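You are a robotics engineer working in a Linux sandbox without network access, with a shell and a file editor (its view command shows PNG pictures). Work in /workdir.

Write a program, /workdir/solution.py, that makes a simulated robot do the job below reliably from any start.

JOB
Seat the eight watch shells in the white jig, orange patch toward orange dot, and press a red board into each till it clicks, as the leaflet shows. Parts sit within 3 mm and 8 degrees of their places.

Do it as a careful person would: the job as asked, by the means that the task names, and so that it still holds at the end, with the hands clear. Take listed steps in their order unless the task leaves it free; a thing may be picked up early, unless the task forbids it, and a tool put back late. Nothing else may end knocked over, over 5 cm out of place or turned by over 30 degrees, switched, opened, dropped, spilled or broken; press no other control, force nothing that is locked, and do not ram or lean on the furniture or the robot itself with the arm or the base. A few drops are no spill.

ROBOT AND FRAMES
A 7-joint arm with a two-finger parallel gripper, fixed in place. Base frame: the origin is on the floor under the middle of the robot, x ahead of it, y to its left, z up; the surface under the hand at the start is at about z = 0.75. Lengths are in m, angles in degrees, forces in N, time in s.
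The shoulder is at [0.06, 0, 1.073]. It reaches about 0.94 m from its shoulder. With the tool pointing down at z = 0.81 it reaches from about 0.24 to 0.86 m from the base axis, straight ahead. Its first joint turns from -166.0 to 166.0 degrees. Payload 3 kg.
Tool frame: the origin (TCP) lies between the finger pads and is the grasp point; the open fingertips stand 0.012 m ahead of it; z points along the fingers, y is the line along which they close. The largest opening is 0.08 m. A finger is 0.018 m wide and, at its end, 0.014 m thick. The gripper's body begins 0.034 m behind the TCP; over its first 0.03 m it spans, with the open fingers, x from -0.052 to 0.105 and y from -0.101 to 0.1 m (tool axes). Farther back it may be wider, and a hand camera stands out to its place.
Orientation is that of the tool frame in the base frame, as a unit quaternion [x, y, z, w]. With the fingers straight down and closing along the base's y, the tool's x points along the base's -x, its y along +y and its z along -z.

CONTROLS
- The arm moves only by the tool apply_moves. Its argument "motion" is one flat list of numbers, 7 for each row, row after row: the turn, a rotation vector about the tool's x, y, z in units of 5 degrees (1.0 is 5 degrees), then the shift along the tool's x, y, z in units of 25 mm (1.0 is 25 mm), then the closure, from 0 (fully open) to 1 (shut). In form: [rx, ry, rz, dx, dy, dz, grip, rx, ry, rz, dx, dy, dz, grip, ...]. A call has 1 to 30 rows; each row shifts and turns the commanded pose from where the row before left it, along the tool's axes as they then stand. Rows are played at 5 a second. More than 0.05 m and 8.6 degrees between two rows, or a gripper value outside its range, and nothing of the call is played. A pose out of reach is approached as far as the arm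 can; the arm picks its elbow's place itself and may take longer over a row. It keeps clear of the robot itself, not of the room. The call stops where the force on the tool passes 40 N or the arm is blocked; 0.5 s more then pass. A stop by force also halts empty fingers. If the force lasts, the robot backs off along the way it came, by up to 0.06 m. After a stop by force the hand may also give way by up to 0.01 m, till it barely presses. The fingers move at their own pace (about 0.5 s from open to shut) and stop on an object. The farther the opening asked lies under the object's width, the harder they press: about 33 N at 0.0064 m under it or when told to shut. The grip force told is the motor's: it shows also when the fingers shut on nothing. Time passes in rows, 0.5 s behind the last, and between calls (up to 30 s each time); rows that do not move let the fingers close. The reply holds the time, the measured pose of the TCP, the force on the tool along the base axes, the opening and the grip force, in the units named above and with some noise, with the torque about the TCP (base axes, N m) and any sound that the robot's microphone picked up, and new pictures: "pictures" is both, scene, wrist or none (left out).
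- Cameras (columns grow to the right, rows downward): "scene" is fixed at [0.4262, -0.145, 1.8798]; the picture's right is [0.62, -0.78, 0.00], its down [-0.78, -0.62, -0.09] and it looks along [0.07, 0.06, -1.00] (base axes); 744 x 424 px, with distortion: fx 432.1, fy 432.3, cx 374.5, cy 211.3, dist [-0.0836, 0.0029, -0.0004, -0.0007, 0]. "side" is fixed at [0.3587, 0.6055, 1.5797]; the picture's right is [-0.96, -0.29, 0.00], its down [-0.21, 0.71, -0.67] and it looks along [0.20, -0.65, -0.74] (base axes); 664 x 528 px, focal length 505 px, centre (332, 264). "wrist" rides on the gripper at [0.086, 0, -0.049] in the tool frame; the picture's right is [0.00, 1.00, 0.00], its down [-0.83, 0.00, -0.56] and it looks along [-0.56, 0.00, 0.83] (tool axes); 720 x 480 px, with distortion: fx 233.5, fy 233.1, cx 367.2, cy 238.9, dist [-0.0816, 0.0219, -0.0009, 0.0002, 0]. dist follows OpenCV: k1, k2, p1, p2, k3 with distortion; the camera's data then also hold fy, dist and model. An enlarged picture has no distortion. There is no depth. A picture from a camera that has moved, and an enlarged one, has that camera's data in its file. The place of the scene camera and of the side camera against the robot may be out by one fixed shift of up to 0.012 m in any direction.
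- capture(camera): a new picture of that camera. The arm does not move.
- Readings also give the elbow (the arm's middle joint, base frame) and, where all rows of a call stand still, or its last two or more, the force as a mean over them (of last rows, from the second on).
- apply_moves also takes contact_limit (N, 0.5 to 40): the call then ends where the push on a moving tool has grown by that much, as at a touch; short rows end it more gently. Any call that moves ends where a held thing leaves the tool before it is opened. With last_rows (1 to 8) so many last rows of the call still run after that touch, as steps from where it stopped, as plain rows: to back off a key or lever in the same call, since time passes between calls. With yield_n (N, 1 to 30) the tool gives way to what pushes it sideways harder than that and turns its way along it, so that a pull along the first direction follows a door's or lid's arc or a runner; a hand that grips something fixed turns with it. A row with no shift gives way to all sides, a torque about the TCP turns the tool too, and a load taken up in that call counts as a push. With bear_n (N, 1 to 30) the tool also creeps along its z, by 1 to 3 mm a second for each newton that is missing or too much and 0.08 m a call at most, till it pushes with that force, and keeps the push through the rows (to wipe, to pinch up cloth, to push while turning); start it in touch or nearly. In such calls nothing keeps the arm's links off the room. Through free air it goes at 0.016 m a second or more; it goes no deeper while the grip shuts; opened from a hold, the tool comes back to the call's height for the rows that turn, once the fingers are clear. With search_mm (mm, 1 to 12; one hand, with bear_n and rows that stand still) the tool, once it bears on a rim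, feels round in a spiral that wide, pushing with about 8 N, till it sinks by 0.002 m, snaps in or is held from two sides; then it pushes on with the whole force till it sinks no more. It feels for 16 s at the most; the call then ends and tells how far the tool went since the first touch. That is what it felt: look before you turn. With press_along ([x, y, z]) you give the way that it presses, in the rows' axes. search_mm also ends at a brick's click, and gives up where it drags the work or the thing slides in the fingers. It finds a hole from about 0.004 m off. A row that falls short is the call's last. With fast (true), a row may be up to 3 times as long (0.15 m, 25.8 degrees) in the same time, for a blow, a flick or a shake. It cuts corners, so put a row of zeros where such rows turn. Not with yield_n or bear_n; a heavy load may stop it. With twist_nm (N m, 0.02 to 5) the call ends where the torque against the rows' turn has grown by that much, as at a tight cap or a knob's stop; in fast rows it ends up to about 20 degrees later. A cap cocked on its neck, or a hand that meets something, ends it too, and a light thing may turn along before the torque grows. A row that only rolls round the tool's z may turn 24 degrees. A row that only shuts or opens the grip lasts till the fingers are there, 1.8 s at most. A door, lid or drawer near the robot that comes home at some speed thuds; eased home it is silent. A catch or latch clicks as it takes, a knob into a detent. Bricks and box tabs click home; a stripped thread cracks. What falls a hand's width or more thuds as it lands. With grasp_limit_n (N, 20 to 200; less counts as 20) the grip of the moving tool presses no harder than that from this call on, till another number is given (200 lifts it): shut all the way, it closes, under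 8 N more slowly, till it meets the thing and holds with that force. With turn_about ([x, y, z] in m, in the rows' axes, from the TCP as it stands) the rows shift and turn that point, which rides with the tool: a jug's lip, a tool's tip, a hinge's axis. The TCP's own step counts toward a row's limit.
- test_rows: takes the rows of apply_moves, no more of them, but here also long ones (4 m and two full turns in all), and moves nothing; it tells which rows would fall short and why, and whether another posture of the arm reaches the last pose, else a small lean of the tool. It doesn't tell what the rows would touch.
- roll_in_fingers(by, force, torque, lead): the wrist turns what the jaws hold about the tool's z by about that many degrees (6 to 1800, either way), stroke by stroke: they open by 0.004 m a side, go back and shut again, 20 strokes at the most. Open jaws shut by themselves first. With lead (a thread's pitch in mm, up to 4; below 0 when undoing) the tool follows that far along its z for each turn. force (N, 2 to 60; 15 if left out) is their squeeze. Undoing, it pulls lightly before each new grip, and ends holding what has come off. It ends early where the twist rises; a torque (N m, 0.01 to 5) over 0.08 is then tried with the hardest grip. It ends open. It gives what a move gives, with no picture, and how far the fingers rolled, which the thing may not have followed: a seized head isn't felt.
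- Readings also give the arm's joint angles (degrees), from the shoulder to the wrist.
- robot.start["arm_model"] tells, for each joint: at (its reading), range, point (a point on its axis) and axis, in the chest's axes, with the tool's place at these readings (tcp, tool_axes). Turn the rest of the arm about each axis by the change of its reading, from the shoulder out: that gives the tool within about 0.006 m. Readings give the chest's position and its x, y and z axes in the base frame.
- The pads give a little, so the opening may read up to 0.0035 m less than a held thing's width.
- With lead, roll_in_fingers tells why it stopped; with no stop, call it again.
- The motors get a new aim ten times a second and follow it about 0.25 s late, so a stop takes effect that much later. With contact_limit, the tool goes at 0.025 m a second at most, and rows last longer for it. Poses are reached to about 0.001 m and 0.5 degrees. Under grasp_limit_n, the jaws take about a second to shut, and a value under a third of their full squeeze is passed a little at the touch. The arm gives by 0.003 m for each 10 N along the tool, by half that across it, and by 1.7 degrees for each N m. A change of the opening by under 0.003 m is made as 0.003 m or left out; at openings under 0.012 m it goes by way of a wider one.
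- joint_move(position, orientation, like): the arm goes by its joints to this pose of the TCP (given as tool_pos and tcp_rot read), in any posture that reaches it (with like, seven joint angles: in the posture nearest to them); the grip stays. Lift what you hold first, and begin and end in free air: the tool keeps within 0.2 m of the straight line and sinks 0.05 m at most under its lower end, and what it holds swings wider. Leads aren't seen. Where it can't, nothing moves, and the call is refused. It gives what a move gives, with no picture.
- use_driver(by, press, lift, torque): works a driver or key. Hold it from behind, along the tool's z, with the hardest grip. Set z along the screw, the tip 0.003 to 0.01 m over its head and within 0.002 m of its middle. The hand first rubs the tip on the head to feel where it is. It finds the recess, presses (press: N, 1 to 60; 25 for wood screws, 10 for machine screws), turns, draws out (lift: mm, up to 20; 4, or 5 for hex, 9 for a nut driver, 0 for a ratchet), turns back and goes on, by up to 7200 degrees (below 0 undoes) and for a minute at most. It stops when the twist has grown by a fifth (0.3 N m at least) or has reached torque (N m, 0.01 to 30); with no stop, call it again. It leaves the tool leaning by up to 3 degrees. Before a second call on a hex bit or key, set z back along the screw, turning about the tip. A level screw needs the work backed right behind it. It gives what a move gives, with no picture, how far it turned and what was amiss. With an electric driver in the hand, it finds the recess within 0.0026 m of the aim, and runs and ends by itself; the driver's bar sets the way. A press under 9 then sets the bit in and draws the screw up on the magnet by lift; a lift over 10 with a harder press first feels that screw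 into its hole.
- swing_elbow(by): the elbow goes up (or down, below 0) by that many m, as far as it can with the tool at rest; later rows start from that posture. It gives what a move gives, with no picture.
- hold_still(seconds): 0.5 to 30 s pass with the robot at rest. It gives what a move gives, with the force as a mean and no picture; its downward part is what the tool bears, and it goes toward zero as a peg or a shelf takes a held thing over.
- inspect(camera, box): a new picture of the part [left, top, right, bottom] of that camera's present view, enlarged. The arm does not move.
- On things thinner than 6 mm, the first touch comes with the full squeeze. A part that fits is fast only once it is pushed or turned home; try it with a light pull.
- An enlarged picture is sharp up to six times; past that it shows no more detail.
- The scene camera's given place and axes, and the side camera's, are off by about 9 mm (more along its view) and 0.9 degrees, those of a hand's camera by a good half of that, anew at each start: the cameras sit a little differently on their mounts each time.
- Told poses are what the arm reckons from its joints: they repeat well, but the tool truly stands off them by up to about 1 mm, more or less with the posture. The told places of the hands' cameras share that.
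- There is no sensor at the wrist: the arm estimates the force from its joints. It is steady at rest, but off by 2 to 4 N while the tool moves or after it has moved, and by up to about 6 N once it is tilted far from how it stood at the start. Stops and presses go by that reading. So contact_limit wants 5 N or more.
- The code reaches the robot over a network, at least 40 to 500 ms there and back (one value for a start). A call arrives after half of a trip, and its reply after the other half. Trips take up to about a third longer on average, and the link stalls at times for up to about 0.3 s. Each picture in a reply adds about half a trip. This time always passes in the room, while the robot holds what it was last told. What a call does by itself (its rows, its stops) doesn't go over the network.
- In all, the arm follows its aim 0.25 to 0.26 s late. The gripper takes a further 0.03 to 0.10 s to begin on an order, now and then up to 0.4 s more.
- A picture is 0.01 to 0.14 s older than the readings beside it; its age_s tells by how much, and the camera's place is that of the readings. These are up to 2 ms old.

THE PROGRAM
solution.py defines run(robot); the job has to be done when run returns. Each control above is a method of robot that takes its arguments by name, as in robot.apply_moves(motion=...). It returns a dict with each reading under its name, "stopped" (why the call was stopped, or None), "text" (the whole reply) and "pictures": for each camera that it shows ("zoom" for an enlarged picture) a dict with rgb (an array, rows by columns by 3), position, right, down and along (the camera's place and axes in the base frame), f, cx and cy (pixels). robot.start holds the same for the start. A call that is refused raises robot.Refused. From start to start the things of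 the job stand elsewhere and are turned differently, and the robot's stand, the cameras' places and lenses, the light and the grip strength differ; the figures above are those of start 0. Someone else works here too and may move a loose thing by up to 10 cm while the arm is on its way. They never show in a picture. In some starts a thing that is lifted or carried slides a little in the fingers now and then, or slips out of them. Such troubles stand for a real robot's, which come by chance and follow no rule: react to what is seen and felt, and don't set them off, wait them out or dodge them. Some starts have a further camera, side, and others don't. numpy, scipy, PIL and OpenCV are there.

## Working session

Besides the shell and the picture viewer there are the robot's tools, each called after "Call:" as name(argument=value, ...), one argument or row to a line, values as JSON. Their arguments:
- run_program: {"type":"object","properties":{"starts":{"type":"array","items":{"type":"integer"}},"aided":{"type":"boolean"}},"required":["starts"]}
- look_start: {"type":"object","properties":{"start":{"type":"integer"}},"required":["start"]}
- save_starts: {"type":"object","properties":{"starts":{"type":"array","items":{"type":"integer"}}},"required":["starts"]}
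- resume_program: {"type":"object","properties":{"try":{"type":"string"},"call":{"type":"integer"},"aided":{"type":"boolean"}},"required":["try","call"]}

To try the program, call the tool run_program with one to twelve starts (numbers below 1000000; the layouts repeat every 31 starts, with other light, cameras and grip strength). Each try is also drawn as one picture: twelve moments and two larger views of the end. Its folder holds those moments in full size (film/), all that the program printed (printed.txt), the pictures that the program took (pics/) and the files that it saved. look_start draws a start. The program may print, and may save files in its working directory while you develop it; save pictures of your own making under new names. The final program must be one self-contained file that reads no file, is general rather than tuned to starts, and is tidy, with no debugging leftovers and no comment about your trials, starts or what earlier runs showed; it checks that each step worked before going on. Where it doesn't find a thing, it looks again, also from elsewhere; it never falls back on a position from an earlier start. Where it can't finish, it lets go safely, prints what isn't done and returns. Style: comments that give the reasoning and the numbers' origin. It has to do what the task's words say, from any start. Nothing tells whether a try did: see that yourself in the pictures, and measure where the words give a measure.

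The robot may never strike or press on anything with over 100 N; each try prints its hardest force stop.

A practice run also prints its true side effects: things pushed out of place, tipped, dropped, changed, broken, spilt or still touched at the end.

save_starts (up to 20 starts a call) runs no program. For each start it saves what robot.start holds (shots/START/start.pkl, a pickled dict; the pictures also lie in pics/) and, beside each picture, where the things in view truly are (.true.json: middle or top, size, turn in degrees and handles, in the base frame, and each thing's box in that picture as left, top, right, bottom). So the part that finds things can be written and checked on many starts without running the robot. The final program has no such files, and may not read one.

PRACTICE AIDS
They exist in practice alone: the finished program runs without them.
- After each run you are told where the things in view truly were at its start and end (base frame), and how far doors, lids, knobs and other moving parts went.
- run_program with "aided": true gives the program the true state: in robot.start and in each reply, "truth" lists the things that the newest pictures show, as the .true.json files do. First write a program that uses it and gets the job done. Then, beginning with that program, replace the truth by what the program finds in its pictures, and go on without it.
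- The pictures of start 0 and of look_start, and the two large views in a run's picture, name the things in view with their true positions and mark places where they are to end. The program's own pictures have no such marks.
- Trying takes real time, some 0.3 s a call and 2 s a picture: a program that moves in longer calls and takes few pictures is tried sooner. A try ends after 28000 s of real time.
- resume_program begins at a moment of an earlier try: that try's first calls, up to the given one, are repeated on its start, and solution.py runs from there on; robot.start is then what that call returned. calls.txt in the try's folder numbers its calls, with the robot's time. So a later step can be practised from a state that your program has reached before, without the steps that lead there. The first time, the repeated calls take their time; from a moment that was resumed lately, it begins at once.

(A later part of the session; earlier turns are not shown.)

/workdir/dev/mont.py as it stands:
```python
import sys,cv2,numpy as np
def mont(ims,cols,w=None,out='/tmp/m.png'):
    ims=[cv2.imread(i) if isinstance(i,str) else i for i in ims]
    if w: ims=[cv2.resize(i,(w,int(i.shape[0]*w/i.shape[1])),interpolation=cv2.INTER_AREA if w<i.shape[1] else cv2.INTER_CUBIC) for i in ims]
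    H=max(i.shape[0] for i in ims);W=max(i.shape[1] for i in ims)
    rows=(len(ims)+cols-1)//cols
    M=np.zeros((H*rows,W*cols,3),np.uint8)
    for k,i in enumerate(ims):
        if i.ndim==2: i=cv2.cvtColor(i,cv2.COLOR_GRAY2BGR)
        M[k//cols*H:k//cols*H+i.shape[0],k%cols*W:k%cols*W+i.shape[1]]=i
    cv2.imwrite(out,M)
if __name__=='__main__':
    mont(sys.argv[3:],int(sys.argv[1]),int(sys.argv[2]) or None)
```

Call:
run_program(
  starts=[437,438,439,440,441,442,443,444,445,446,447,448],
)

```text
start 437: the program ran to its end; ended at 1259 s after 715 calls; force stops 0; side effects: none; picture: runs/060_start437/film.png
truly, at the start (base frame, m): bare watch shell middle [0.206, 0.678, 0.759], turned -28.0 degrees; bare watch shell middle [0.266, 0.635, 0.759], turned -35.0 degrees; bare watch shell middle [0.239, 0.724, 0.759], turned 133.0 degrees; bare watch shell middle [0.299, 0.68, 0.759], turned -38.0 degrees; bare watch shell middle [0.271, 0.769, 0.759], turned -47.0 degrees; bare watch shell middle [0.331, 0.726, 0.759], turned 148.0 degrees; bare watch shell middle [0.304, 0.814, 0.759], turned -37.0 degrees; bare watch shell middle [0.364, 0.771, 0.759], turned -26.0 degrees; red watch board middle [0.604, 0.549, 0.761], turned 104.0 degrees; red watch board middle [0.714, 0.053, 0.762], turned -97.0 degrees; red watch board middle [0.91, 0.215, 0.773], turned -101.0 degrees; red watch board middle [0.626, 0.473, 0.774], turned 145.0 degrees; red watch board middle [0.593, 0.276, 0.761], turned -166.0 degrees; red watch board middle [0.665, 0.115, 0.762], turned 127.0 degrees; red watch board middle [0.629, 0.361, 0.773], turned -179.0 degrees; red watch board middle [0.794, 0.298, 0.765], turned 13.0 degrees
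truly, at the end (base frame, m): bare watch shell middle [0.585, 0.469, 0.771], turned -45.0 degrees; bare watch shell middle [0.486, 0.568, 0.771], turned -45.0 degrees; bare watch shell middle [0.535, 0.519, 0.771], turned -45.0 degrees; bare watch shell middle [0.635, 0.42, 0.771], turned -45.0 degrees; bare watch shell middle [0.485, 0.469, 0.771], turned -45.0 degrees; bare watch shell middle [0.436, 0.519, 0.771], turned -45.0 degrees; bare watch shell middle [0.586, 0.37, 0.771], turned -45.0 degrees; bare watch shell middle [0.536, 0.419, 0.771], turned -45.0 degrees; red watch board middle [0.436, 0.508, 0.781], turned -45.0 degrees; red watch board middle [0.535, 0.508, 0.781], turned -45.0 degrees; red watch board middle [0.536, 0.409, 0.781], turned -45.0 degrees; red watch board middle [0.585, 0.458, 0.781], turned -45.0 degrees; red watch board middle [0.635, 0.409, 0.781], turned -45.0 degrees; red watch board middle [0.485, 0.458, 0.781], turned -45.0 degrees; red watch board middle [0.486, 0.558, 0.781], turned -46.0 degrees; red watch board middle [0.585, 0.359, 0.781], turned -45.0 degrees
Trouble: the board is no longer where it was.
Trouble: stopped in row 3: the held thing left the tool; the commanded pose is now the measured one.
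All eight shells are seated, and each board has clicked home.

start 438: the program ran to its end; ended at 1185 s after 635 calls; force stops 0; side effects: none; picture: runs/060_start438/film.png
truly, at the start (base frame, m): bare watch shell middle [0.449, 0.336, 0.759], turned -70.0 degrees; bare watch shell middle [0.465, 0.264, 0.759], turned -77.0 degrees; bare watch shell middle [0.504, 0.348, 0.759], turned 92.0 degrees; bare watch shell middle [0.52, 0.276, 0.759], turned -80.0 degrees; bare watch shell middle [0.559, 0.36, 0.759], turned -88.0 degrees; bare watch shell middle [0.575, 0.288, 0.759], turned 106.0 degrees; bare watch shell middle [0.613, 0.373, 0.759], turned -79.0 degrees; bare watch shell middle [0.629, 0.3, 0.759], turned -68.0 degrees; red watch board middle [0.422, -0.235, 0.762], turned -67.0 degrees; red watch board middle [0.451, -0.448, 0.765], turned 81.0 degrees; red watch board middle [0.41, -0.314, 0.767], turned -132.0 degrees; red watch board middle [0.533, -0.069, 0.773], turned -54.0 degrees; red watch board middle [0.581, -0.468, 0.761], turned -12.0 degrees; red watch board middle [0.529, -0.335, 0.767], turned 19.0 degrees; red watch board middle [0.719, -0.079, 0.761], turned -38.0 degrees; red watch board middle [0.632, -0.191, 0.761], turned 95.0 degrees
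truly, at the end (base frame, m): bare watch shell middle [0.575, 0.038, 0.771], turned -90.0 degrees; bare watch shell middle [0.575, -0.103, 0.771], turned -90.0 degrees; bare watch shell middle [0.645, 0.038, 0.771], turned -90.0 degrees; bare watch shell middle [0.576, 0.109, 0.771], turned -90.0 degrees; bare watch shell middle [0.645, 0.108, 0.771], turned -90.0 degrees; bare watch shell middle [0.646, -0.103, 0.771], turned -90.0 degrees; bare watch shell middle [0.576, -0.032, 0.771], turned -90.0 degrees; bare watch shell middle [0.645, -0.032, 0.771], turned -90.0 degrees; red watch board middle [0.638, 0.031, 0.781], turned -90.0 degrees; red watch board middle [0.568, 0.101, 0.781], turned -90.0 degrees; red watch board middle [0.638, -0.11, 0.781], turned -90.0 degrees; red watch board middle [0.637, -0.04, 0.781], turned -91.0 degrees; red watch board middle [0.638, 0.101, 0.781], turned -89.0 degrees; red watch board middle [0.568, -0.04, 0.781], turned -90.0 degrees; red watch board middle [0.568, -0.11, 0.781], turned -90.0 degrees; red watch board middle [0.567, 0.03, 0.781], turned -90.0 degrees
Trouble: the fingers didn't get hold of the shell.
All eight shells are seated, and each board has clicked home.

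start 439: the program ran to its end; ended at 1097 s after 692 calls; force stops 0; side effects: none; picture: runs/060_start439/film.png
truly, at the start (base frame, m): bare watch shell middle [0.643, 0.394, 0.759], turned -84.0 degrees; bare watch shell middle [0.641, 0.32, 0.759], turned -91.0 degrees; bare watch shell middle [0.699, 0.393, 0.759], turned 78.0 degrees; bare watch shell middle [0.697, 0.319, 0.759], turned -94.0 degrees; bare watch shell middle [0.755, 0.391, 0.759], turned -103.0 degrees; bare watch shell middle [0.753, 0.317, 0.759], turned 92.0 degrees; bare watch shell middle [0.811, 0.389, 0.759], turned -93.0 degrees; bare watch shell middle [0.809, 0.315, 0.759], turned -82.0 degrees; red watch board middle [0.611, -0.168, 0.767], turned -105.0 degrees; red watch board middle [0.528, -0.423, 0.762], turned -136.0 degrees; red watch board middle [0.502, 0.004, 0.761], turned 112.0 degrees; red watch board middle [0.66, -0.466, 0.763], turned -87.0 degrees; red watch board middle [0.674, -0.324, 0.767], turned 130.0 degrees; red watch board middle [0.702, -0.103, 0.765], turned 57.0 degrees; red watch board middle [0.84, -0.438, 0.761], turned 158.0 degrees; red watch board middle [0.746, -0.235, 0.762], turned 108.0 degrees
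truly, at the end (base frame, m): bare watch shell middle [0.645, -0.102, 0.771], turned -90.0 degrees; bare watch shell middle [0.645, 0.038, 0.771], turned -90.0 degrees; bare watch shell middle [0.645, -0.032, 0.771], turned -90.0 degrees; bare watch shell middle [0.646, 0.108, 0.771], turned -90.0 degrees; bare watch shell middle [0.574, 0.038, 0.771], turned -90.0 degrees; bare watch shell middle [0.575, 0.109, 0.771], turned -90.0 degrees; bare watch shell middle [0.575, -0.102, 0.771], turned -90.0 degrees; bare watch shell middle [0.576, -0.033, 0.771], turned -90.0 degrees; red watch board middle [0.638, -0.04, 0.781], turned -91.0 degrees; red watch board middle [0.637, 0.031, 0.781], turned -90.0 degrees; red watch board middle [0.568, 0.101, 0.781], turned -90.0 degrees; red watch board middle [0.568, -0.04, 0.781], turned -91.0 degrees; red watch board middle [0.638, -0.109, 0.781], turned -90.0 degrees; red watch board middle [0.638, 0.101, 0.781], turned -90.0 degrees; red watch board middle [0.567, -0.11, 0.781], turned -91.0 degrees; red watch board middle [0.567, 0.03, 0.781], turned -90.0 degrees
Trouble: the fingers didn't get hold of the shell.
All eight shells are seated, and each board has clicked home.

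start 440: the program ran to its end; ended at 979 s after 618 calls; force stops 0; side effects: none; picture: runs/060_start440/film.png
truly, at the start (base frame, m): bare watch shell middle [0.469, 0.48, 0.759], turned -98.0 degrees; bare watch shell middle [0.449, 0.409, 0.759], turned -105.0 degrees; bare watch shell middle [0.523, 0.465, 0.759], turned 64.0 degrees; bare watch shell middle [0.503, 0.393, 0.759], turned -108.0 degrees; bare watch shell middle [0.577, 0.45, 0.759], turned -117.0 degrees; bare watch shell middle [0.557, 0.378, 0.759], turned 78.0 degrees; bare watch shell middle [0.631, 0.434, 0.759], turned -107.0 degrees; bare watch shell middle [0.611, 0.363, 0.759], turned -96.0 degrees; red watch board middle [0.476, -0.093, 0.761], turned 173.0 degrees; red watch board middle [0.58, -0.42, 0.761], turned 79.0 degrees; red watch board middle [0.678, -0.274, 0.768], turned -129.0 degrees; red watch board middle [0.686, -0.373, 0.762], turned 143.0 degrees; red watch board middle [0.721, -0.024, 0.761], turned -158.0 degrees; red watch board middle [0.557, -0.133, 0.762], turned 63.0 degrees; red watch board middle [0.772, -0.419, 0.761], turned -90.0 degrees; red watch board middle [0.632, -0.094, 0.772], turned -120.0 degrees
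truly, at the end (base frame, m): bare watch shell middle [0.575, -0.052, 0.771], turned -90.0 degrees; bare watch shell middle [0.574, 0.088, 0.771], turned -90.0 degrees; bare watch shell middle [0.574, 0.018, 0.771], turned -90.0 degrees; bare watch shell middle [0.645, 0.088, 0.771], turned -90.0 degrees; bare watch shell middle [0.646, 0.158, 0.771], turned -90.0 degrees; bare watch shell middle [0.645, -0.051, 0.771], turned -90.0 degrees; bare watch shell middle [0.576, 0.158, 0.771], turned -90.0 degrees; bare watch shell middle [0.645, 0.019, 0.771], turned -90.0 degrees; red watch board middle [0.637, -0.059, 0.781], turned -90.0 degrees; red watch board middle [0.568, 0.151, 0.781], turned -90.0 degrees; red watch board middle [0.637, 0.081, 0.781], turned -91.0 degrees; red watch board middle [0.637, 0.011, 0.781], turned -90.0 degrees; red watch board middle [0.567, 0.08, 0.781], turned -90.0 degrees; red watch board middle [0.567, -0.059, 0.781], turned -90.0 degrees; red watch board middle [0.567, 0.01, 0.781], turned -90.0 degrees; red watch board middle [0.638, 0.15, 0.781], turned -90.0 degrees
All eight shells are seated, and each board has clicked home.

start 441: the program ran to its end; ended at 967 s after 551 calls; force stops 0; side effects: none; picture: runs/060_start441/film.png
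truly, at the start (base frame, m): bare watch shell middle [0.484, 0.579, 0.759], turned -97.0 degrees; bare watch shell middle [0.465, 0.507, 0.759], turned -104.0 degrees; bare watch shell middle [0.538, 0.564, 0.759], turned 65.0 degrees; bare watch shell middle [0.519, 0.493, 0.759], turned -107.0 degrees; bare watch shell middle [0.592, 0.55, 0.759], turned -116.0 degrees; bare watch shell middle [0.574, 0.479, 0.759], turned 79.0 degrees; bare watch shell middle [0.647, 0.536, 0.759], turned -106.0 degrees; bare watch shell middle [0.628, 0.464, 0.759], turned -95.0 degrees; red watch board middle [0.492, -0.028, 0.761], turned -43.0 degrees; red watch board middle [0.822, -0.214, 0.761], turned 91.0 degrees; red watch board middle [0.827, -0.125, 0.761], turned -100.0 degrees; red watch board middle [0.759, 0.07, 0.761], turned 68.0 degrees; red watch board middle [0.514, -0.221, 0.768], turned -39.0 degrees; red watch board middle [0.742, -0.079, 0.762], turned -109.0 degrees; red watch board middle [0.718, 0.176, 0.761], turned 61.0 degrees; red watch board middle [0.635, -0.119, 0.765], turned -173.0 degrees
truly, at the end (base frame, m): bare watch shell middle [0.575, 0.188, 0.771], turned -90.0 degrees; bare watch shell middle [0.576, 0.258, 0.771], turned -90.0 degrees; bare watch shell middle [0.576, 0.118, 0.771], turned -90.0 degrees; bare watch shell middle [0.646, 0.188, 0.771], turned -90.0 degrees; bare watch shell middle [0.645, 0.258, 0.771], turned -90.0 degrees; bare watch shell middle [0.646, 0.047, 0.771], turned -90.0 degrees; bare watch shell middle [0.575, 0.048, 0.771], turned -90.0 degrees; bare watch shell middle [0.645, 0.118, 0.771], turned -90.0 degrees; red watch board middle [0.638, 0.18, 0.781], turned -91.0 degrees; red watch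 board middle [0.568, 0.251, 0.781], turned -90.0 degrees; red watch board middle [0.567, 0.041, 0.781], turned -90.0 degrees; red watch board middle [0.568, 0.181, 0.781], turned -90.0 degrees; red watch board middle [0.638, 0.251, 0.781], turned -90.0 degrees; red watch board middle [0.638, 0.11, 0.781], turned -90.0 degrees; red watch board middle [0.638, 0.04, 0.781], turned -90.0 degrees; red watch board middle [0.568, 0.111, 0.781], turned -90.0 degrees
All eight shells are seated, and each board has clicked home.

start 442: the program ran to its end; ended at 1227 s after 712 calls; force stops 0; side effects: none; picture: runs/060_start442/film.png
truly, at the start (base frame, m): bare watch shell middle [0.55, 0.358, 0.759], turned -81.0 degrees; bare watch shell middle [0.553, 0.284, 0.759], turned -88.0 degrees; bare watch shell middle [0.606, 0.36, 0.759], turned 81.0 degrees; bare watch shell middle [0.609, 0.286, 0.759], turned -90.0 degrees; bare watch shell middle [0.662, 0.362, 0.759], turned -99.0 degrees; bare watch shell middle [0.665, 0.288, 0.759], turned 96.0 degrees; bare watch shell middle [0.718, 0.364, 0.759], turned -89.0 degrees; bare watch shell middle [0.721, 0.29, 0.759], turned -78.0 degrees; red watch board middle [0.693, -0.094, 0.772], turned 7.0 degrees; red watch board middle [0.727, -0.163, 0.761], turned -106.0 degrees; red watch board middle [0.636, -0.02, 0.774], turned -4.0 degrees; red watch board middle [0.639, -0.25, 0.773], turned 154.0 degrees; red watch board middle [0.698, -0.406, 0.762], turned 105.0 degrees; red watch board middle [0.893, -0.271, 0.761], turned 153.0 degrees; red watch board middle [0.543, -0.135, 0.761], turned 38.0 degrees; red watch board middle [0.781, -0.035, 0.761], turned -91.0 degrees
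truly, at the end (base frame, m): bare watch shell middle [0.695, 0.158, 0.771], turned -90.0 degrees; bare watch shell middle [0.625, 0.088, 0.771], turned -90.0 degrees; bare watch shell middle [0.696, 0.018, 0.771], turned -90.0 degrees; bare watch shell middle [0.626, 0.158, 0.771], turned -90.0 degrees; bare watch shell middle [0.696, 0.088, 0.771], turned -90.0 degrees; bare watch shell middle [0.695, -0.053, 0.771], turned -90.0 degrees; bare watch shell middle [0.625, -0.053, 0.771], turned -90.0 degrees; bare watch shell middle [0.625, 0.018, 0.771], turned -90.0 degrees; red watch board middle [0.687, 0.15, 0.781], turned -90.0 degrees; red watch board middle [0.688, 0.011, 0.781], turned -90.0 degrees; red watch board middle [0.618, 0.15, 0.781], turned -90.0 degrees; red watch board middle [0.617, 0.08, 0.781], turned -90.0 degrees; red watch board middle [0.618, 0.01, 0.781], turned -90.0 degrees; red watch board middle [0.618, -0.06, 0.781], turned -89.0 degrees; red watch board middle [0.688, 0.081, 0.781], turned -90.0 degrees; red watch board middle [0.687, -0.06, 0.781], turned -90.0 degrees
Trouble: the hand touched something on its way to the board.
All eight shells are seated, and each board has clicked home.

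start 443: the program ran to its end; ended at 1162 s after 636 calls; force stops 0; side effects: none; picture: runs/060_start443/film.png
truly, at the start (base frame, m): bare watch shell middle [0.471, 0.497, 0.759], turned -55.0 degrees; bare watch shell middle [0.505, 0.431, 0.759], turned -62.0 degrees; bare watch shell middle [0.52, 0.522, 0.759], turned 107.0 degrees; bare watch shell middle [0.554, 0.457, 0.759], turned -65.0 degrees; bare watch shell middle [0.57, 0.548, 0.759], turned -73.0 degrees; bare watch shell middle [0.604, 0.482, 0.759], turned 121.0 degrees; bare watch shell middle [0.62, 0.574, 0.759], turned -64.0 degrees; bare watch shell middle [0.654, 0.508, 0.759], turned -53.0 degrees; red watch board middle [0.733, 0.013, 0.761], turned -128.0 degrees; red watch board middle [0.824, -0.178, 0.769], turned -63.0 degrees; red watch board middle [0.632, -0.132, 0.771], turned -25.0 degrees; red watch board middle [0.644, -0.292, 0.763], turned -94.0 degrees; red watch board middle [0.724, 0.2, 0.761], turned 130.0 degrees; red watch board middle [0.457, -0.033, 0.761], turned 46.0 degrees; red watch board middle [0.46, -0.246, 0.761], turned -89.0 degrees; red watch board middle [0.467, -0.141, 0.761], turned 165.0 degrees
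truly, at the end (base frame, m): bare watch shell middle [0.575, 0.259, 0.771], turned -90.0 degrees; bare watch shell middle [0.645, 0.118, 0.771], turned -90.0 degrees; bare watch shell middle [0.575, 0.188, 0.771], turned -90.0 degrees; bare watch shell middle [0.645, 0.188, 0.771], turned -90.0 degrees; bare watch shell middle [0.645, 0.258, 0.771], turned -90.0 degrees; bare watch shell middle [0.645, 0.047, 0.771], turned -90.0 degrees; bare watch shell middle [0.576, 0.048, 0.771], turned -90.0 degrees; bare watch shell middle [0.575, 0.118, 0.771], turned -90.0 degrees; red watch board middle [0.638, 0.181, 0.781], turned -91.0 degrees; red watch board middle [0.568, 0.04, 0.781], turned -90.0 degrees; red watch board middle [0.567, 0.111, 0.781], turned -90.0 degrees; red watch board middle [0.637, 0.11, 0.781], turned -90.0 degrees; red watch board middle [0.567, 0.18, 0.781], turned -90.0 degrees; red watch board middle [0.638, 0.04, 0.781], turned -90.0 degrees; red watch board middle [0.638, 0.251, 0.781], turned -90.0 degrees; red watch board middle [0.567, 0.251, 0.781], turned -90.0 degrees
Trouble: the fingers didn't get hold of the shell.
All eight shells are seated, and each board has clicked home.

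start 444: the program ran to its end; ended at 946 s after 612 calls; force stops 1, the hardest at 40 N; side effects: none; picture: runs/060_start444/film.png
truly, at the start (base frame, m): bare watch shell middle [0.533, 0.548, 0.759], turned -95.0 degrees; bare watch shell middle [0.516, 0.476, 0.759], turned -102.0 degrees; bare watch shell middle [0.587, 0.536, 0.759], turned 67.0 degrees; bare watch shell middle [0.571, 0.464, 0.759], turned -105.0 degrees; bare watch shell middle [0.642, 0.524, 0.759], turned -114.0 degrees; bare watch shell middle [0.626, 0.451, 0.759], turned 81.0 degrees; bare watch shell middle [0.697, 0.511, 0.759], turned -104.0 degrees; bare watch shell middle [0.68, 0.439, 0.759], turned -93.0 degrees; red watch board middle [0.732, -0.219, 0.769], turned -21.0 degrees; red watch board middle [0.441, -0.172, 0.761], turned -19.0 degrees; red watch board middle [0.717, 0.127, 0.761], turned -166.0 degrees; red watch board middle [0.675, -0.3, 0.767], turned -82.0 degrees; red watch board middle [0.706, 0.195, 0.765], turned 6.0 degrees; red watch board middle [0.837, -0.211, 0.764], turned -79.0 degrees; red watch board middle [0.64, 0.0, 0.773], turned 27.0 degrees; red watch board middle [0.465, -0.092, 0.761], turned 67.0 degrees
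truly, at the end (base frame, m): bare watch shell middle [0.575, 0.259, 0.771], turned -90.0 degrees; bare watch shell middle [0.644, 0.188, 0.771], turned -90.0 degrees; bare watch shell middle [0.575, 0.188, 0.771], turned -90.0 degrees; bare watch shell middle [0.646, 0.259, 0.771], turned -90.0 degrees; bare watch shell middle [0.575, 0.118, 0.771], turned -90.0 degrees; bare watch shell middle [0.646, 0.048, 0.771], turned -90.0 degrees; bare watch shell middle [0.575, 0.049, 0.771], turned -90.0 degrees; bare watch shell middle [0.646, 0.119, 0.771], turned -90.0 degrees; red watch board middle [0.567, 0.18, 0.781], turned -90.0 degrees; red watch board middle [0.638, 0.251, 0.781], turned -90.0 degrees; red watch board middle [0.568, 0.11, 0.781], turned -90.0 degrees; red watch board middle [0.568, 0.251, 0.781], turned -90.0 degrees; red watch board middle [0.638, 0.111, 0.781], turned -90.0 degrees; red watch board middle [0.568, 0.041, 0.781], turned -90.0 degrees; red watch board middle [0.637, 0.181, 0.781], turned -90.0 degrees; red watch board middle [0.638, 0.041, 0.781], turned -90.0 degrees
All eight shells are seated, and each board has clicked home.

start 445: the program ran to its end; ended at 977 s after 605 calls; force stops 0; side effects: none; picture: runs/060_start445/film.png
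truly, at the start (base frame, m): bare watch shell middle [0.551, 0.344, 0.759], turned -79.0 degrees; bare watch shell middle [0.555, 0.27, 0.759], turned -86.0 degrees; bare watch shell middle [0.606, 0.348, 0.759], turned 83.0 degrees; bare watch shell middle [0.611, 0.274, 0.759], turned -89.0 degrees; bare watch shell middle [0.662, 0.351, 0.759], turned -97.0 degrees; bare watch shell middle [0.667, 0.277, 0.759], turned 97.0 degrees; bare watch shell middle [0.718, 0.355, 0.759], turned -88.0 degrees; bare watch shell middle [0.723, 0.281, 0.759], turned -77.0 degrees; red watch board middle [0.614, -0.374, 0.769], turned 1.0 degrees; red watch board middle [0.719, -0.462, 0.761], turned 144.0 degrees; red watch board middle [0.852, -0.325, 0.761], turned 74.0 degrees; red watch board middle [0.513, -0.124, 0.767], turned -93.0 degrees; red watch board middle [0.779, -0.319, 0.767], turned 105.0 degrees; red watch board middle [0.444, -0.17, 0.761], turned 29.0 degrees; red watch board middle [0.673, -0.212, 0.773], turned -147.0 degrees; red watch board middle [0.524, -0.37, 0.767], turned 124.0 degrees
truly, at the end (base frame, m): bare watch shell middle [0.645, -0.102, 0.771], turned -91.0 degrees; bare watch shell middle [0.575, -0.031, 0.771], turned -90.0 degrees; bare watch shell middle [0.645, 0.038, 0.771], turned -90.0 degrees; bare watch shell middle [0.575, 0.038, 0.771], turned -90.0 degrees; bare watch shell middle [0.645, 0.108, 0.771], turned -90.0 degrees; bare watch shell middle [0.575, 0.108, 0.771], turned -90.0 degrees; bare watch shell middle [0.574, -0.102, 0.771], turned -90.0 degrees; bare watch shell middle [0.645, -0.033, 0.771], turned -90.0 degrees; red watch board middle [0.637, 0.101, 0.781], turned -90.0 degrees; red watch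 board middle [0.637, -0.109, 0.781], turned -91.0 degrees; red watch board middle [0.567, -0.11, 0.781], turned -90.0 degrees; red watch board middle [0.638, 0.03, 0.781], turned -90.0 degrees; red watch board middle [0.568, -0.039, 0.781], turned -90.0 degrees; red watch board middle [0.568, 0.1, 0.781], turned -90.0 degrees; red watch board middle [0.637, -0.04, 0.781], turned -90.0 degrees; red watch board middle [0.568, 0.031, 0.781], turned -90.0 degrees
All eight shells are seated, and each board has clicked home.

start 446: the program ran to its end; ended at 1472 s after 893 calls; force stops 0; side effects: none; picture: runs/060_start446/film.png
truly, at the start (base frame, m): bare watch shell middle [0.454, 0.31, 0.759], turned -86.0 degrees; bare watch shell middle [0.449, 0.236, 0.759], turned -93.0 degrees; bare watch shell middle [0.51, 0.306, 0.759], turned 76.0 degrees; bare watch shell middle [0.505, 0.232, 0.759], turned -96.0 degrees; bare watch shell middle [0.566, 0.303, 0.759], turned -104.0 degrees; bare watch shell middle [0.561, 0.229, 0.759], turned 90.0 degrees; bare watch shell middle [0.622, 0.299, 0.759], turned -95.0 degrees; bare watch shell middle [0.617, 0.226, 0.759], turned -84.0 degrees; red watch board middle [0.482, -0.362, 0.761], turned -91.0 degrees; red watch board middle [0.586, -0.11, 0.773], turned -169.0 degrees; red watch board middle [0.45, -0.058, 0.761], turned -41.0 degrees; red watch board middle [0.739, -0.496, 0.761], turned 3.0 degrees; red watch board middle [0.639, -0.499, 0.762], turned -23.0 degrees; red watch board middle [0.854, -0.324, 0.761], turned -171.0 degrees; red watch board middle [0.828, -0.389, 0.761], turned 75.0 degrees; red watch board middle [0.696, -0.337, 0.773], turned 123.0 degrees
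truly, at the end (base frame, m): bare watch shell middle [0.575, 0.058, 0.771], turned -90.0 degrees; bare watch shell middle [0.449, 0.236, 0.759], turned -93.0 degrees; bare watch shell middle [0.645, -0.012, 0.771], turned -90.0 degrees; bare watch shell middle [0.505, 0.232, 0.759], turned -96.0 degrees; bare watch shell middle [0.645, 0.058, 0.771], turned -90.0 degrees; bare watch shell middle [0.575, -0.011, 0.771], turned -90.0 degrees; bare watch shell middle [0.646, -0.152, 0.771], turned -90.0 degrees; bare watch shell middle [0.646, -0.082, 0.771], turned -90.0 degrees; red watch board middle [0.638, 0.051, 0.781], turned -90.0 degrees; red watch board middle [0.584, -0.108, 0.773], turned 174.0 degrees; red watch board middle [0.638, -0.089, 0.781], turned -90.0 degrees; red watch board middle [0.739, -0.496, 0.761], turned 3.0 degrees; red watch board middle [0.567, 0.051, 0.781], turned -90.0 degrees; red watch board middle [0.638, -0.16, 0.781], turned -90.0 degrees; red watch board middle [0.568, -0.019, 0.781], turned -90.0 degrees; red watch board middle [0.638, -0.019, 0.781], turned -90.0 degrees
Trouble: the board at [ 0.59 -0.12  0.76] is stuck.
Trouble: the fingers didn't get hold of the shell.
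Not done: shell in nest 7, shell in nest 8, board in nest 7, board in nest 8

start 447: the program ran to its end; ended at 1135 s after 664 calls; force stops 0; side effects: none; picture: runs/060_start447/film.png
truly, at the start (base frame, m): bare watch shell middle [0.577, 0.545, 0.759], turned -78.0 degrees; bare watch shell middle [0.582, 0.471, 0.759], turned -85.0 degrees; bare watch shell middle [0.632, 0.549, 0.759], turned 84.0 degrees; bare watch shell middle [0.638, 0.475, 0.759], turned -88.0 degrees; bare watch shell middle [0.688, 0.554, 0.759], turned -96.0 degrees; bare watch shell middle [0.694, 0.48, 0.759], turned 98.0 degrees; bare watch shell middle [0.744, 0.558, 0.759], turned -87.0 degrees; bare watch shell middle [0.75, 0.484, 0.759], turned -76.0 degrees; red watch board middle [0.521, -0.039, 0.761], turned -145.0 degrees; red watch board middle [0.667, -0.334, 0.762], turned 78.0 degrees; red watch board middle [0.493, -0.183, 0.765], turned -110.0 degrees; red watch board middle [0.772, 0.099, 0.761], turned -89.0 degrees; red watch board middle [0.713, -0.236, 0.767], turned 134.0 degrees; red watch board middle [0.628, -0.012, 0.766], turned 111.0 degrees; red watch board middle [0.876, -0.182, 0.761], turned -56.0 degrees; red watch board middle [0.505, -0.263, 0.765], turned 74.0 degrees
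truly, at the end (base frame, m): bare watch shell middle [0.695, 0.118, 0.771], turned -90.0 degrees; bare watch shell middle [0.695, 0.257, 0.771], turned -90.0 degrees; bare watch shell middle [0.626, 0.258, 0.771], turned -90.0 degrees; bare watch shell middle [0.695, 0.189, 0.771], turned -90.0 degrees; bare watch shell middle [0.625, 0.189, 0.771], turned -90.0 degrees; bare watch shell middle [0.695, 0.048, 0.771], turned -90.0 degrees; bare watch shell middle [0.626, 0.047, 0.771], turned -90.0 degrees; bare watch shell middle [0.626, 0.118, 0.771], turned -90.0 degrees; red watch board middle [0.687, 0.04, 0.781], turned -90.0 degrees; red watch board middle [0.618, 0.251, 0.781], turned -90.0 degrees; red watch board middle [0.688, 0.181, 0.781], turned -90.0 degrees; red watch board middle [0.688, 0.111, 0.781], turned -90.0 degrees; red watch board middle [0.618, 0.111, 0.781], turned -90.0 degrees; red watch board middle [0.687, 0.25, 0.781], turned -90.0 degrees; red watch board middle [0.618, 0.04, 0.781], turned -90.0 degrees; red watch board middle [0.618, 0.181, 0.781], turned -90.0 degrees
Trouble: stopped in row 4: the held thing left the tool; the commanded pose is now the measured one.
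All eight shells are seated, and each board has clicked home.

start 448: the program ran to its end; ended at 1091 s after 569 calls; force stops 0; side effects: none; picture: runs/060_start448/film.png
truly, at the start (base frame, m): bare watch shell middle [0.467, 0.243, 0.759], turned -57.0 degrees; bare watch shell middle [0.499, 0.176, 0.759], turned -64.0 degrees; bare watch shell middle [0.518, 0.267, 0.759], turned 105.0 degrees; bare watch shell middle [0.55, 0.2, 0.759], turned -67.0 degrees; bare watch shell middle [0.568, 0.291, 0.759], turned -75.0 degrees; bare watch shell middle [0.6, 0.224, 0.759], turned 119.0 degrees; bare watch shell middle [0.619, 0.315, 0.759], turned -66.0 degrees; bare watch shell middle [0.651, 0.249, 0.759], turned -55.0 degrees; red watch board middle [0.53, -0.515, 0.761], turned 0.0 degrees; red watch board middle [0.547, -0.09, 0.774], turned 95.0 degrees; red watch board middle [0.505, -0.192, 0.761], turned 62.0 degrees; red watch board middle [0.671, -0.353, 0.769], turned -138.0 degrees; red watch board middle [0.703, -0.084, 0.766], turned 106.0 degrees; red watch board middle [0.536, -0.443, 0.77], turned 151.0 degrees; red watch board middle [0.446, -0.393, 0.761], turned -6.0 degrees; red watch board middle [0.669, -0.432, 0.77], turned 88.0 degrees
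truly, at the end (base frame, m): bare watch shell middle [0.575, -0.081, 0.771], turned -90.0 degrees; bare watch shell middle [0.576, -0.012, 0.771], turned -90.0 degrees; bare watch shell middle [0.575, 0.058, 0.771], turned -90.0 degrees; bare watch shell middle [0.645, -0.012, 0.771], turned -90.0 degrees; bare watch shell middle [0.645, -0.082, 0.771], turned -90.0 degrees; bare watch shell middle [0.645, 0.057, 0.771], turned -90.0 degrees; bare watch shell middle [0.575, -0.152, 0.771], turned -90.0 degrees; bare watch shell middle [0.646, -0.151, 0.771], turned -90.0 degrees; red watch board middle [0.638, -0.019, 0.781], turned -90.0 degrees; red watch board middle [0.637, -0.09, 0.781], turned -90.0 degrees; red watch board middle [0.568, 0.051, 0.781], turned -90.0 degrees; red watch board middle [0.568, -0.019, 0.781], turned -90.0 degrees; red watch board middle [0.638, -0.159, 0.781], turned -90.0 degrees; red watch board middle [0.568, -0.089, 0.781], turned -90.0 degrees; red watch board middle [0.637, 0.05, 0.781], turned -90.0 degrees; red watch board middle [0.568, -0.16, 0.781], turned -90.0 degrees
All eight shells are seated, and each board has clicked home.
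```

View /workdir/runs/060_start446/film.png

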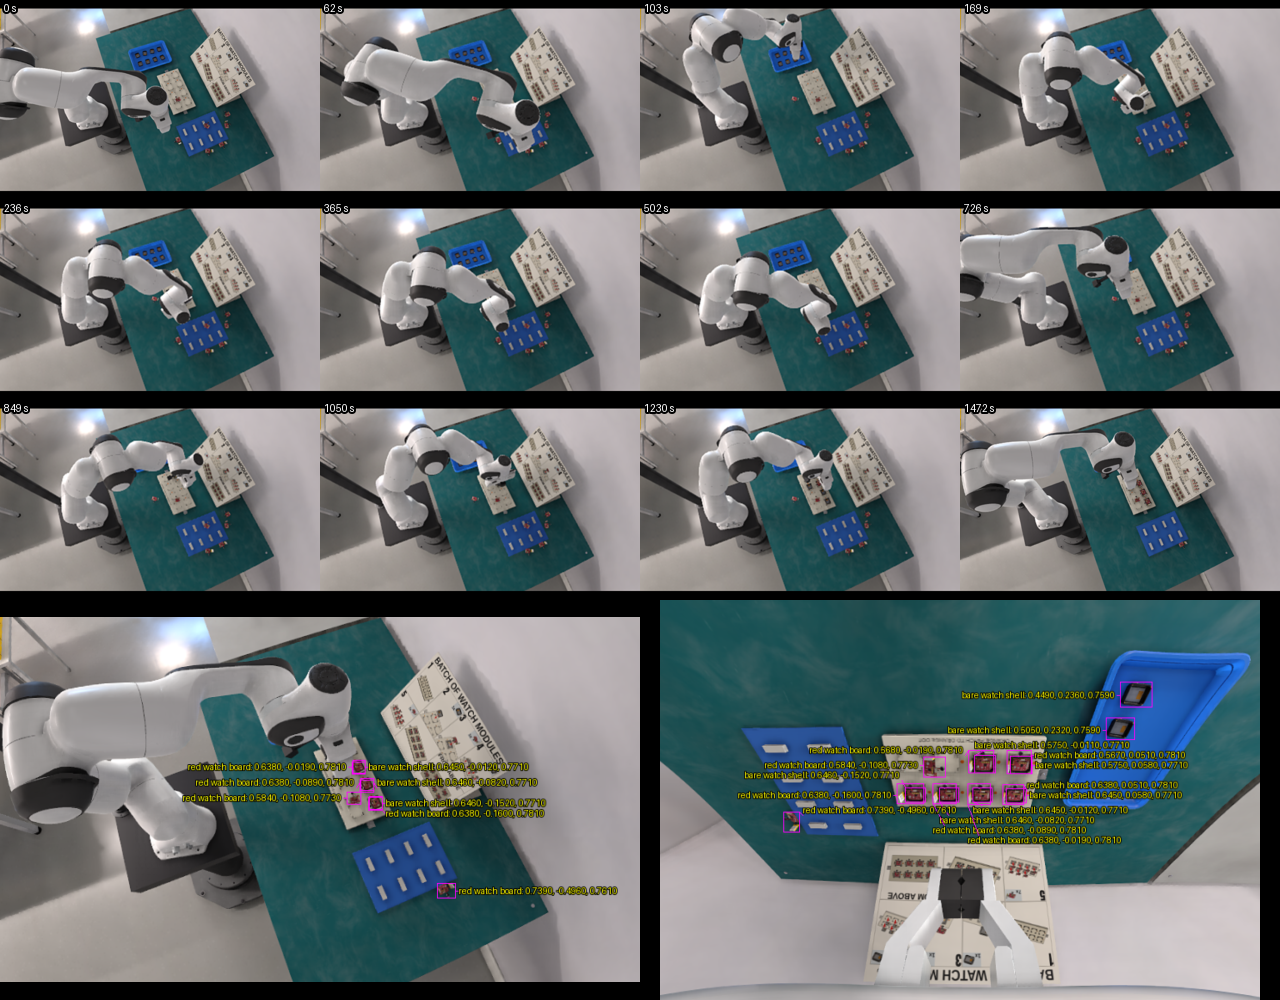

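View /workdir/runs/060_start447/film.png

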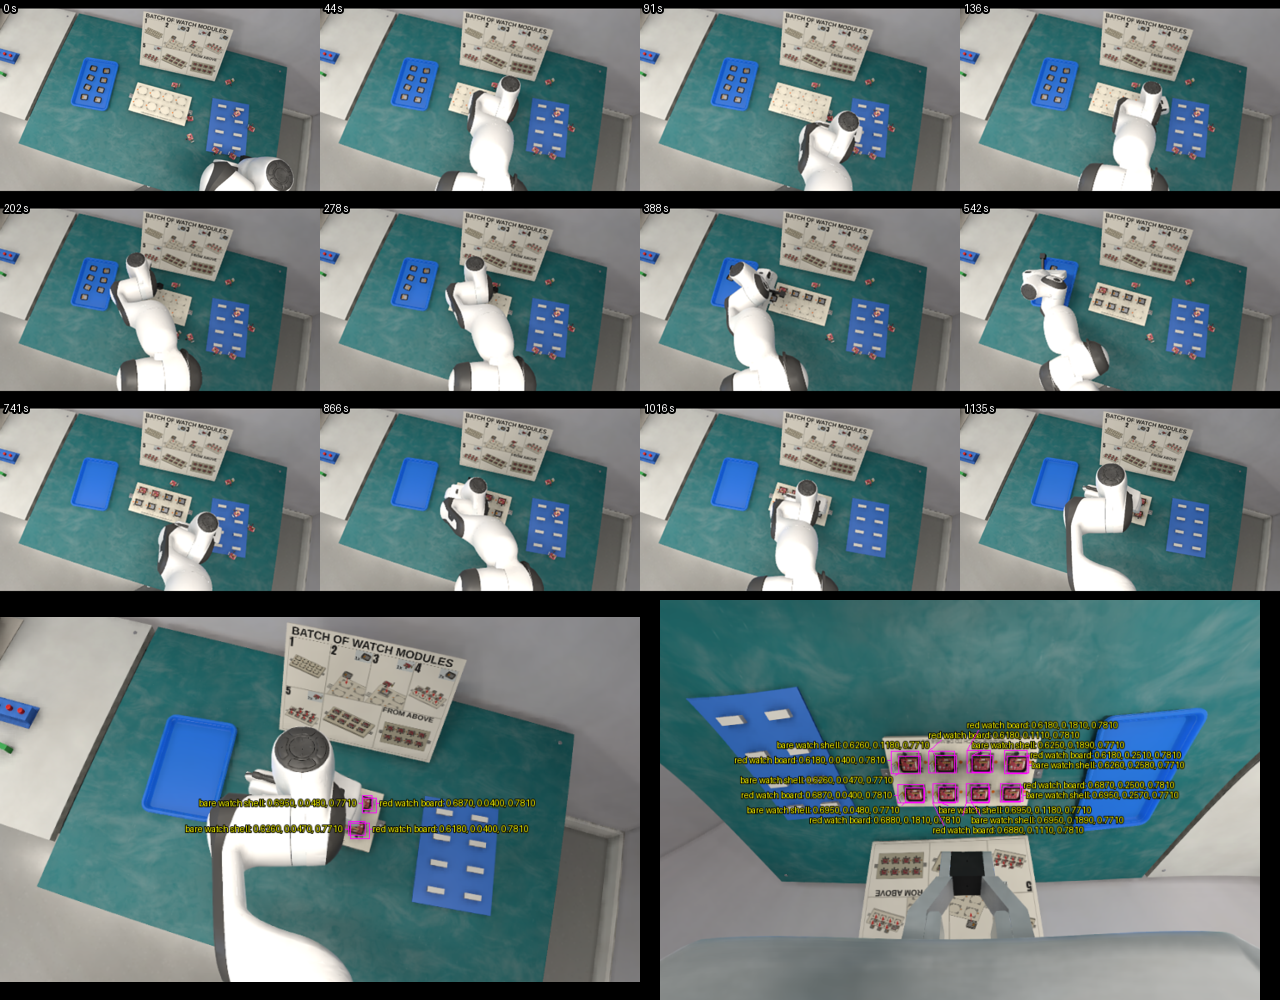

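```bash
cd /workdir && ls dev && ls runs | tail -60 && cat dev/plotwedge.py && ls runs/060_start446 && sed -n 1,5p runs/060_start446/calls.txt
```

```text
base.py
c317.py
cal.py
call.py
cams.py
chk1002.py
chk1002b.py
chk413.py
chkcal.py
chkcal2.py
chkcal3.py
chkcal4.py
chkcal5.py
chkjig.py
chkleaf.py
chkleaf2.py
cp.py
cv.py
cw.py
cx.py
debug.py
dots.png
ds.pkl
ds.py
dv.py
dv2.py
e1.py
e2.py
e3.py
e4.py
e5.py
e6.py
e7.py
e8.py
ed.py
ed10.py
ed11.py
ed12.py
ed13.py
ed14.py
ed15.py
ed16.py
ed17.py
ed18.py
ed9.py
exp1.py
fh.py
fitm.py
fl.sh
ga.py
gs.py
joint.py
k9.py
lf.py
lf2.py
mc.py
mc2.py
mc3.py
mc4.py
mc5.py
mc6.py
mc7.py
mont.py
odd.py
of.py
ov.py
pc.py
plotwedge.py
po.py
rg.py
rg2.py
rg3.py
sg.py
sg2.py
sh.py
sol.py
sol_old.py
solution_043.py
solution_047.py
solution_060.py
sv.py
t1.py
t10.py
t11.py
t12.py
t13.py
t14.py
t2.py
t3.py
t4.py
t5.py
t6.py
t6b.py
t7.py
t7p.py
t8.py
t9.py
tb.py
tb2.py
tb3.py
tries.py
tv.py
ub.py
us.py
wl.sh
x.png
047_start419
047_start420
047_start421
047_start422
047_start423
047_start424
048_start413
048_start420
049_start420
050_start420
051_start420
052_start420
053_start420
054_start420
055_start425
055_start426
055_start427
055_start428
055_start429
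055_start430
055_start431
055_start432
055_start433
055_start434
055_start435
055_start436
058_start1000
058_start1002
058_start1013
058_start1021
058_start1022
058_start1023
058_start1026
058_start1029
058_start1030
058_start1032
058_start1037
058_start1038
059_start1000
059_start1002
059_start1013
059_start1026
059_start1029
059_start420
059_start426
059_start429
059_start430
059_start436
060_start437
060_start438
060_start439
060_start440
060_start441
060_start442
060_start443
060_start444
060_start445
060_start446
060_start447
060_start448
import sys,json,pickle,glob
sys.path.insert(0,'/workdir/dev')
from sol import *
from mont import mont
def draw(frames,c,title=''):
    im=np.full((600,600,3),255,np.uint8); k=7000
    P=lambda p: np.int32(np.c_[300+(p[:,0]-c[0])*k,300-(p[:,1]-c[1])*k])
    def box(f,x,y,l,w,col): cv2.fillConvexPoly(im,P(carry(f,lattice((x-l/2,x+l/2),(y-w/2,y+w/2),[0]))[[0,1,3,2]]),col)
    for n in NESTS:
        box(n,0,0,45.6,39.6,(220,220,220))
        for x,y in product((-1,1),repeat=2): box(n,18.2*x,18.2*y,8.5,2.5,(150,150,150)); box(n,21.2*x,15*y,2.5,9,(150,150,150))
    for f,col in zip(frames,((0,0,255),(0,160,0),(255,0,0),(0,128,255))):
        cv2.polylines(im,[P(carry(f,SKIRT))],True,col,1)
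        cv2.circle(im,tuple(int(v) for v in P(carry(f,[BOARD.motor]))[0]),28,col,1)
        cv2.polylines(im,[P(carry(f@BOARD.battery,lattice([0],(-8,8),(-9,9)))[[0,1,3,2]])],True,col,1)
    cv2.putText(im,title,(5,20),0,0.6,(0,0,0)); return im
if __name__=='__main__':
    F=lambda x,y,a: shift(x*MM,y*MM)@spin('z',a)
    ims=[draw([F(-66.2,-8.6,-33.1),F(-59,0.1,-31.5),F(-66.7,9.1,-38)],(-0.065,0))]
    zs=sorted(glob.glob('runs/058_start1013/pics/*_zoom.png'),key=lambda p:int(p.split('/')[-1].split('_')[0]))
    print([z.split('/')[-1] for z in zs[14:36]])
    ims+=[cv2.resize(cv2.imread(zs[i]),(900,600))[:,150:750] for i in (16,18,20,22,34)]
    mont(ims,3,600)
calls.txt
film
film.png
pics
printed.txt
solution.py
1 1.0 s capture
2 3.3 s apply_moves
3 3.5 s capture
4 7.7 s apply_moves
5 8.6 s swing_elbow
```

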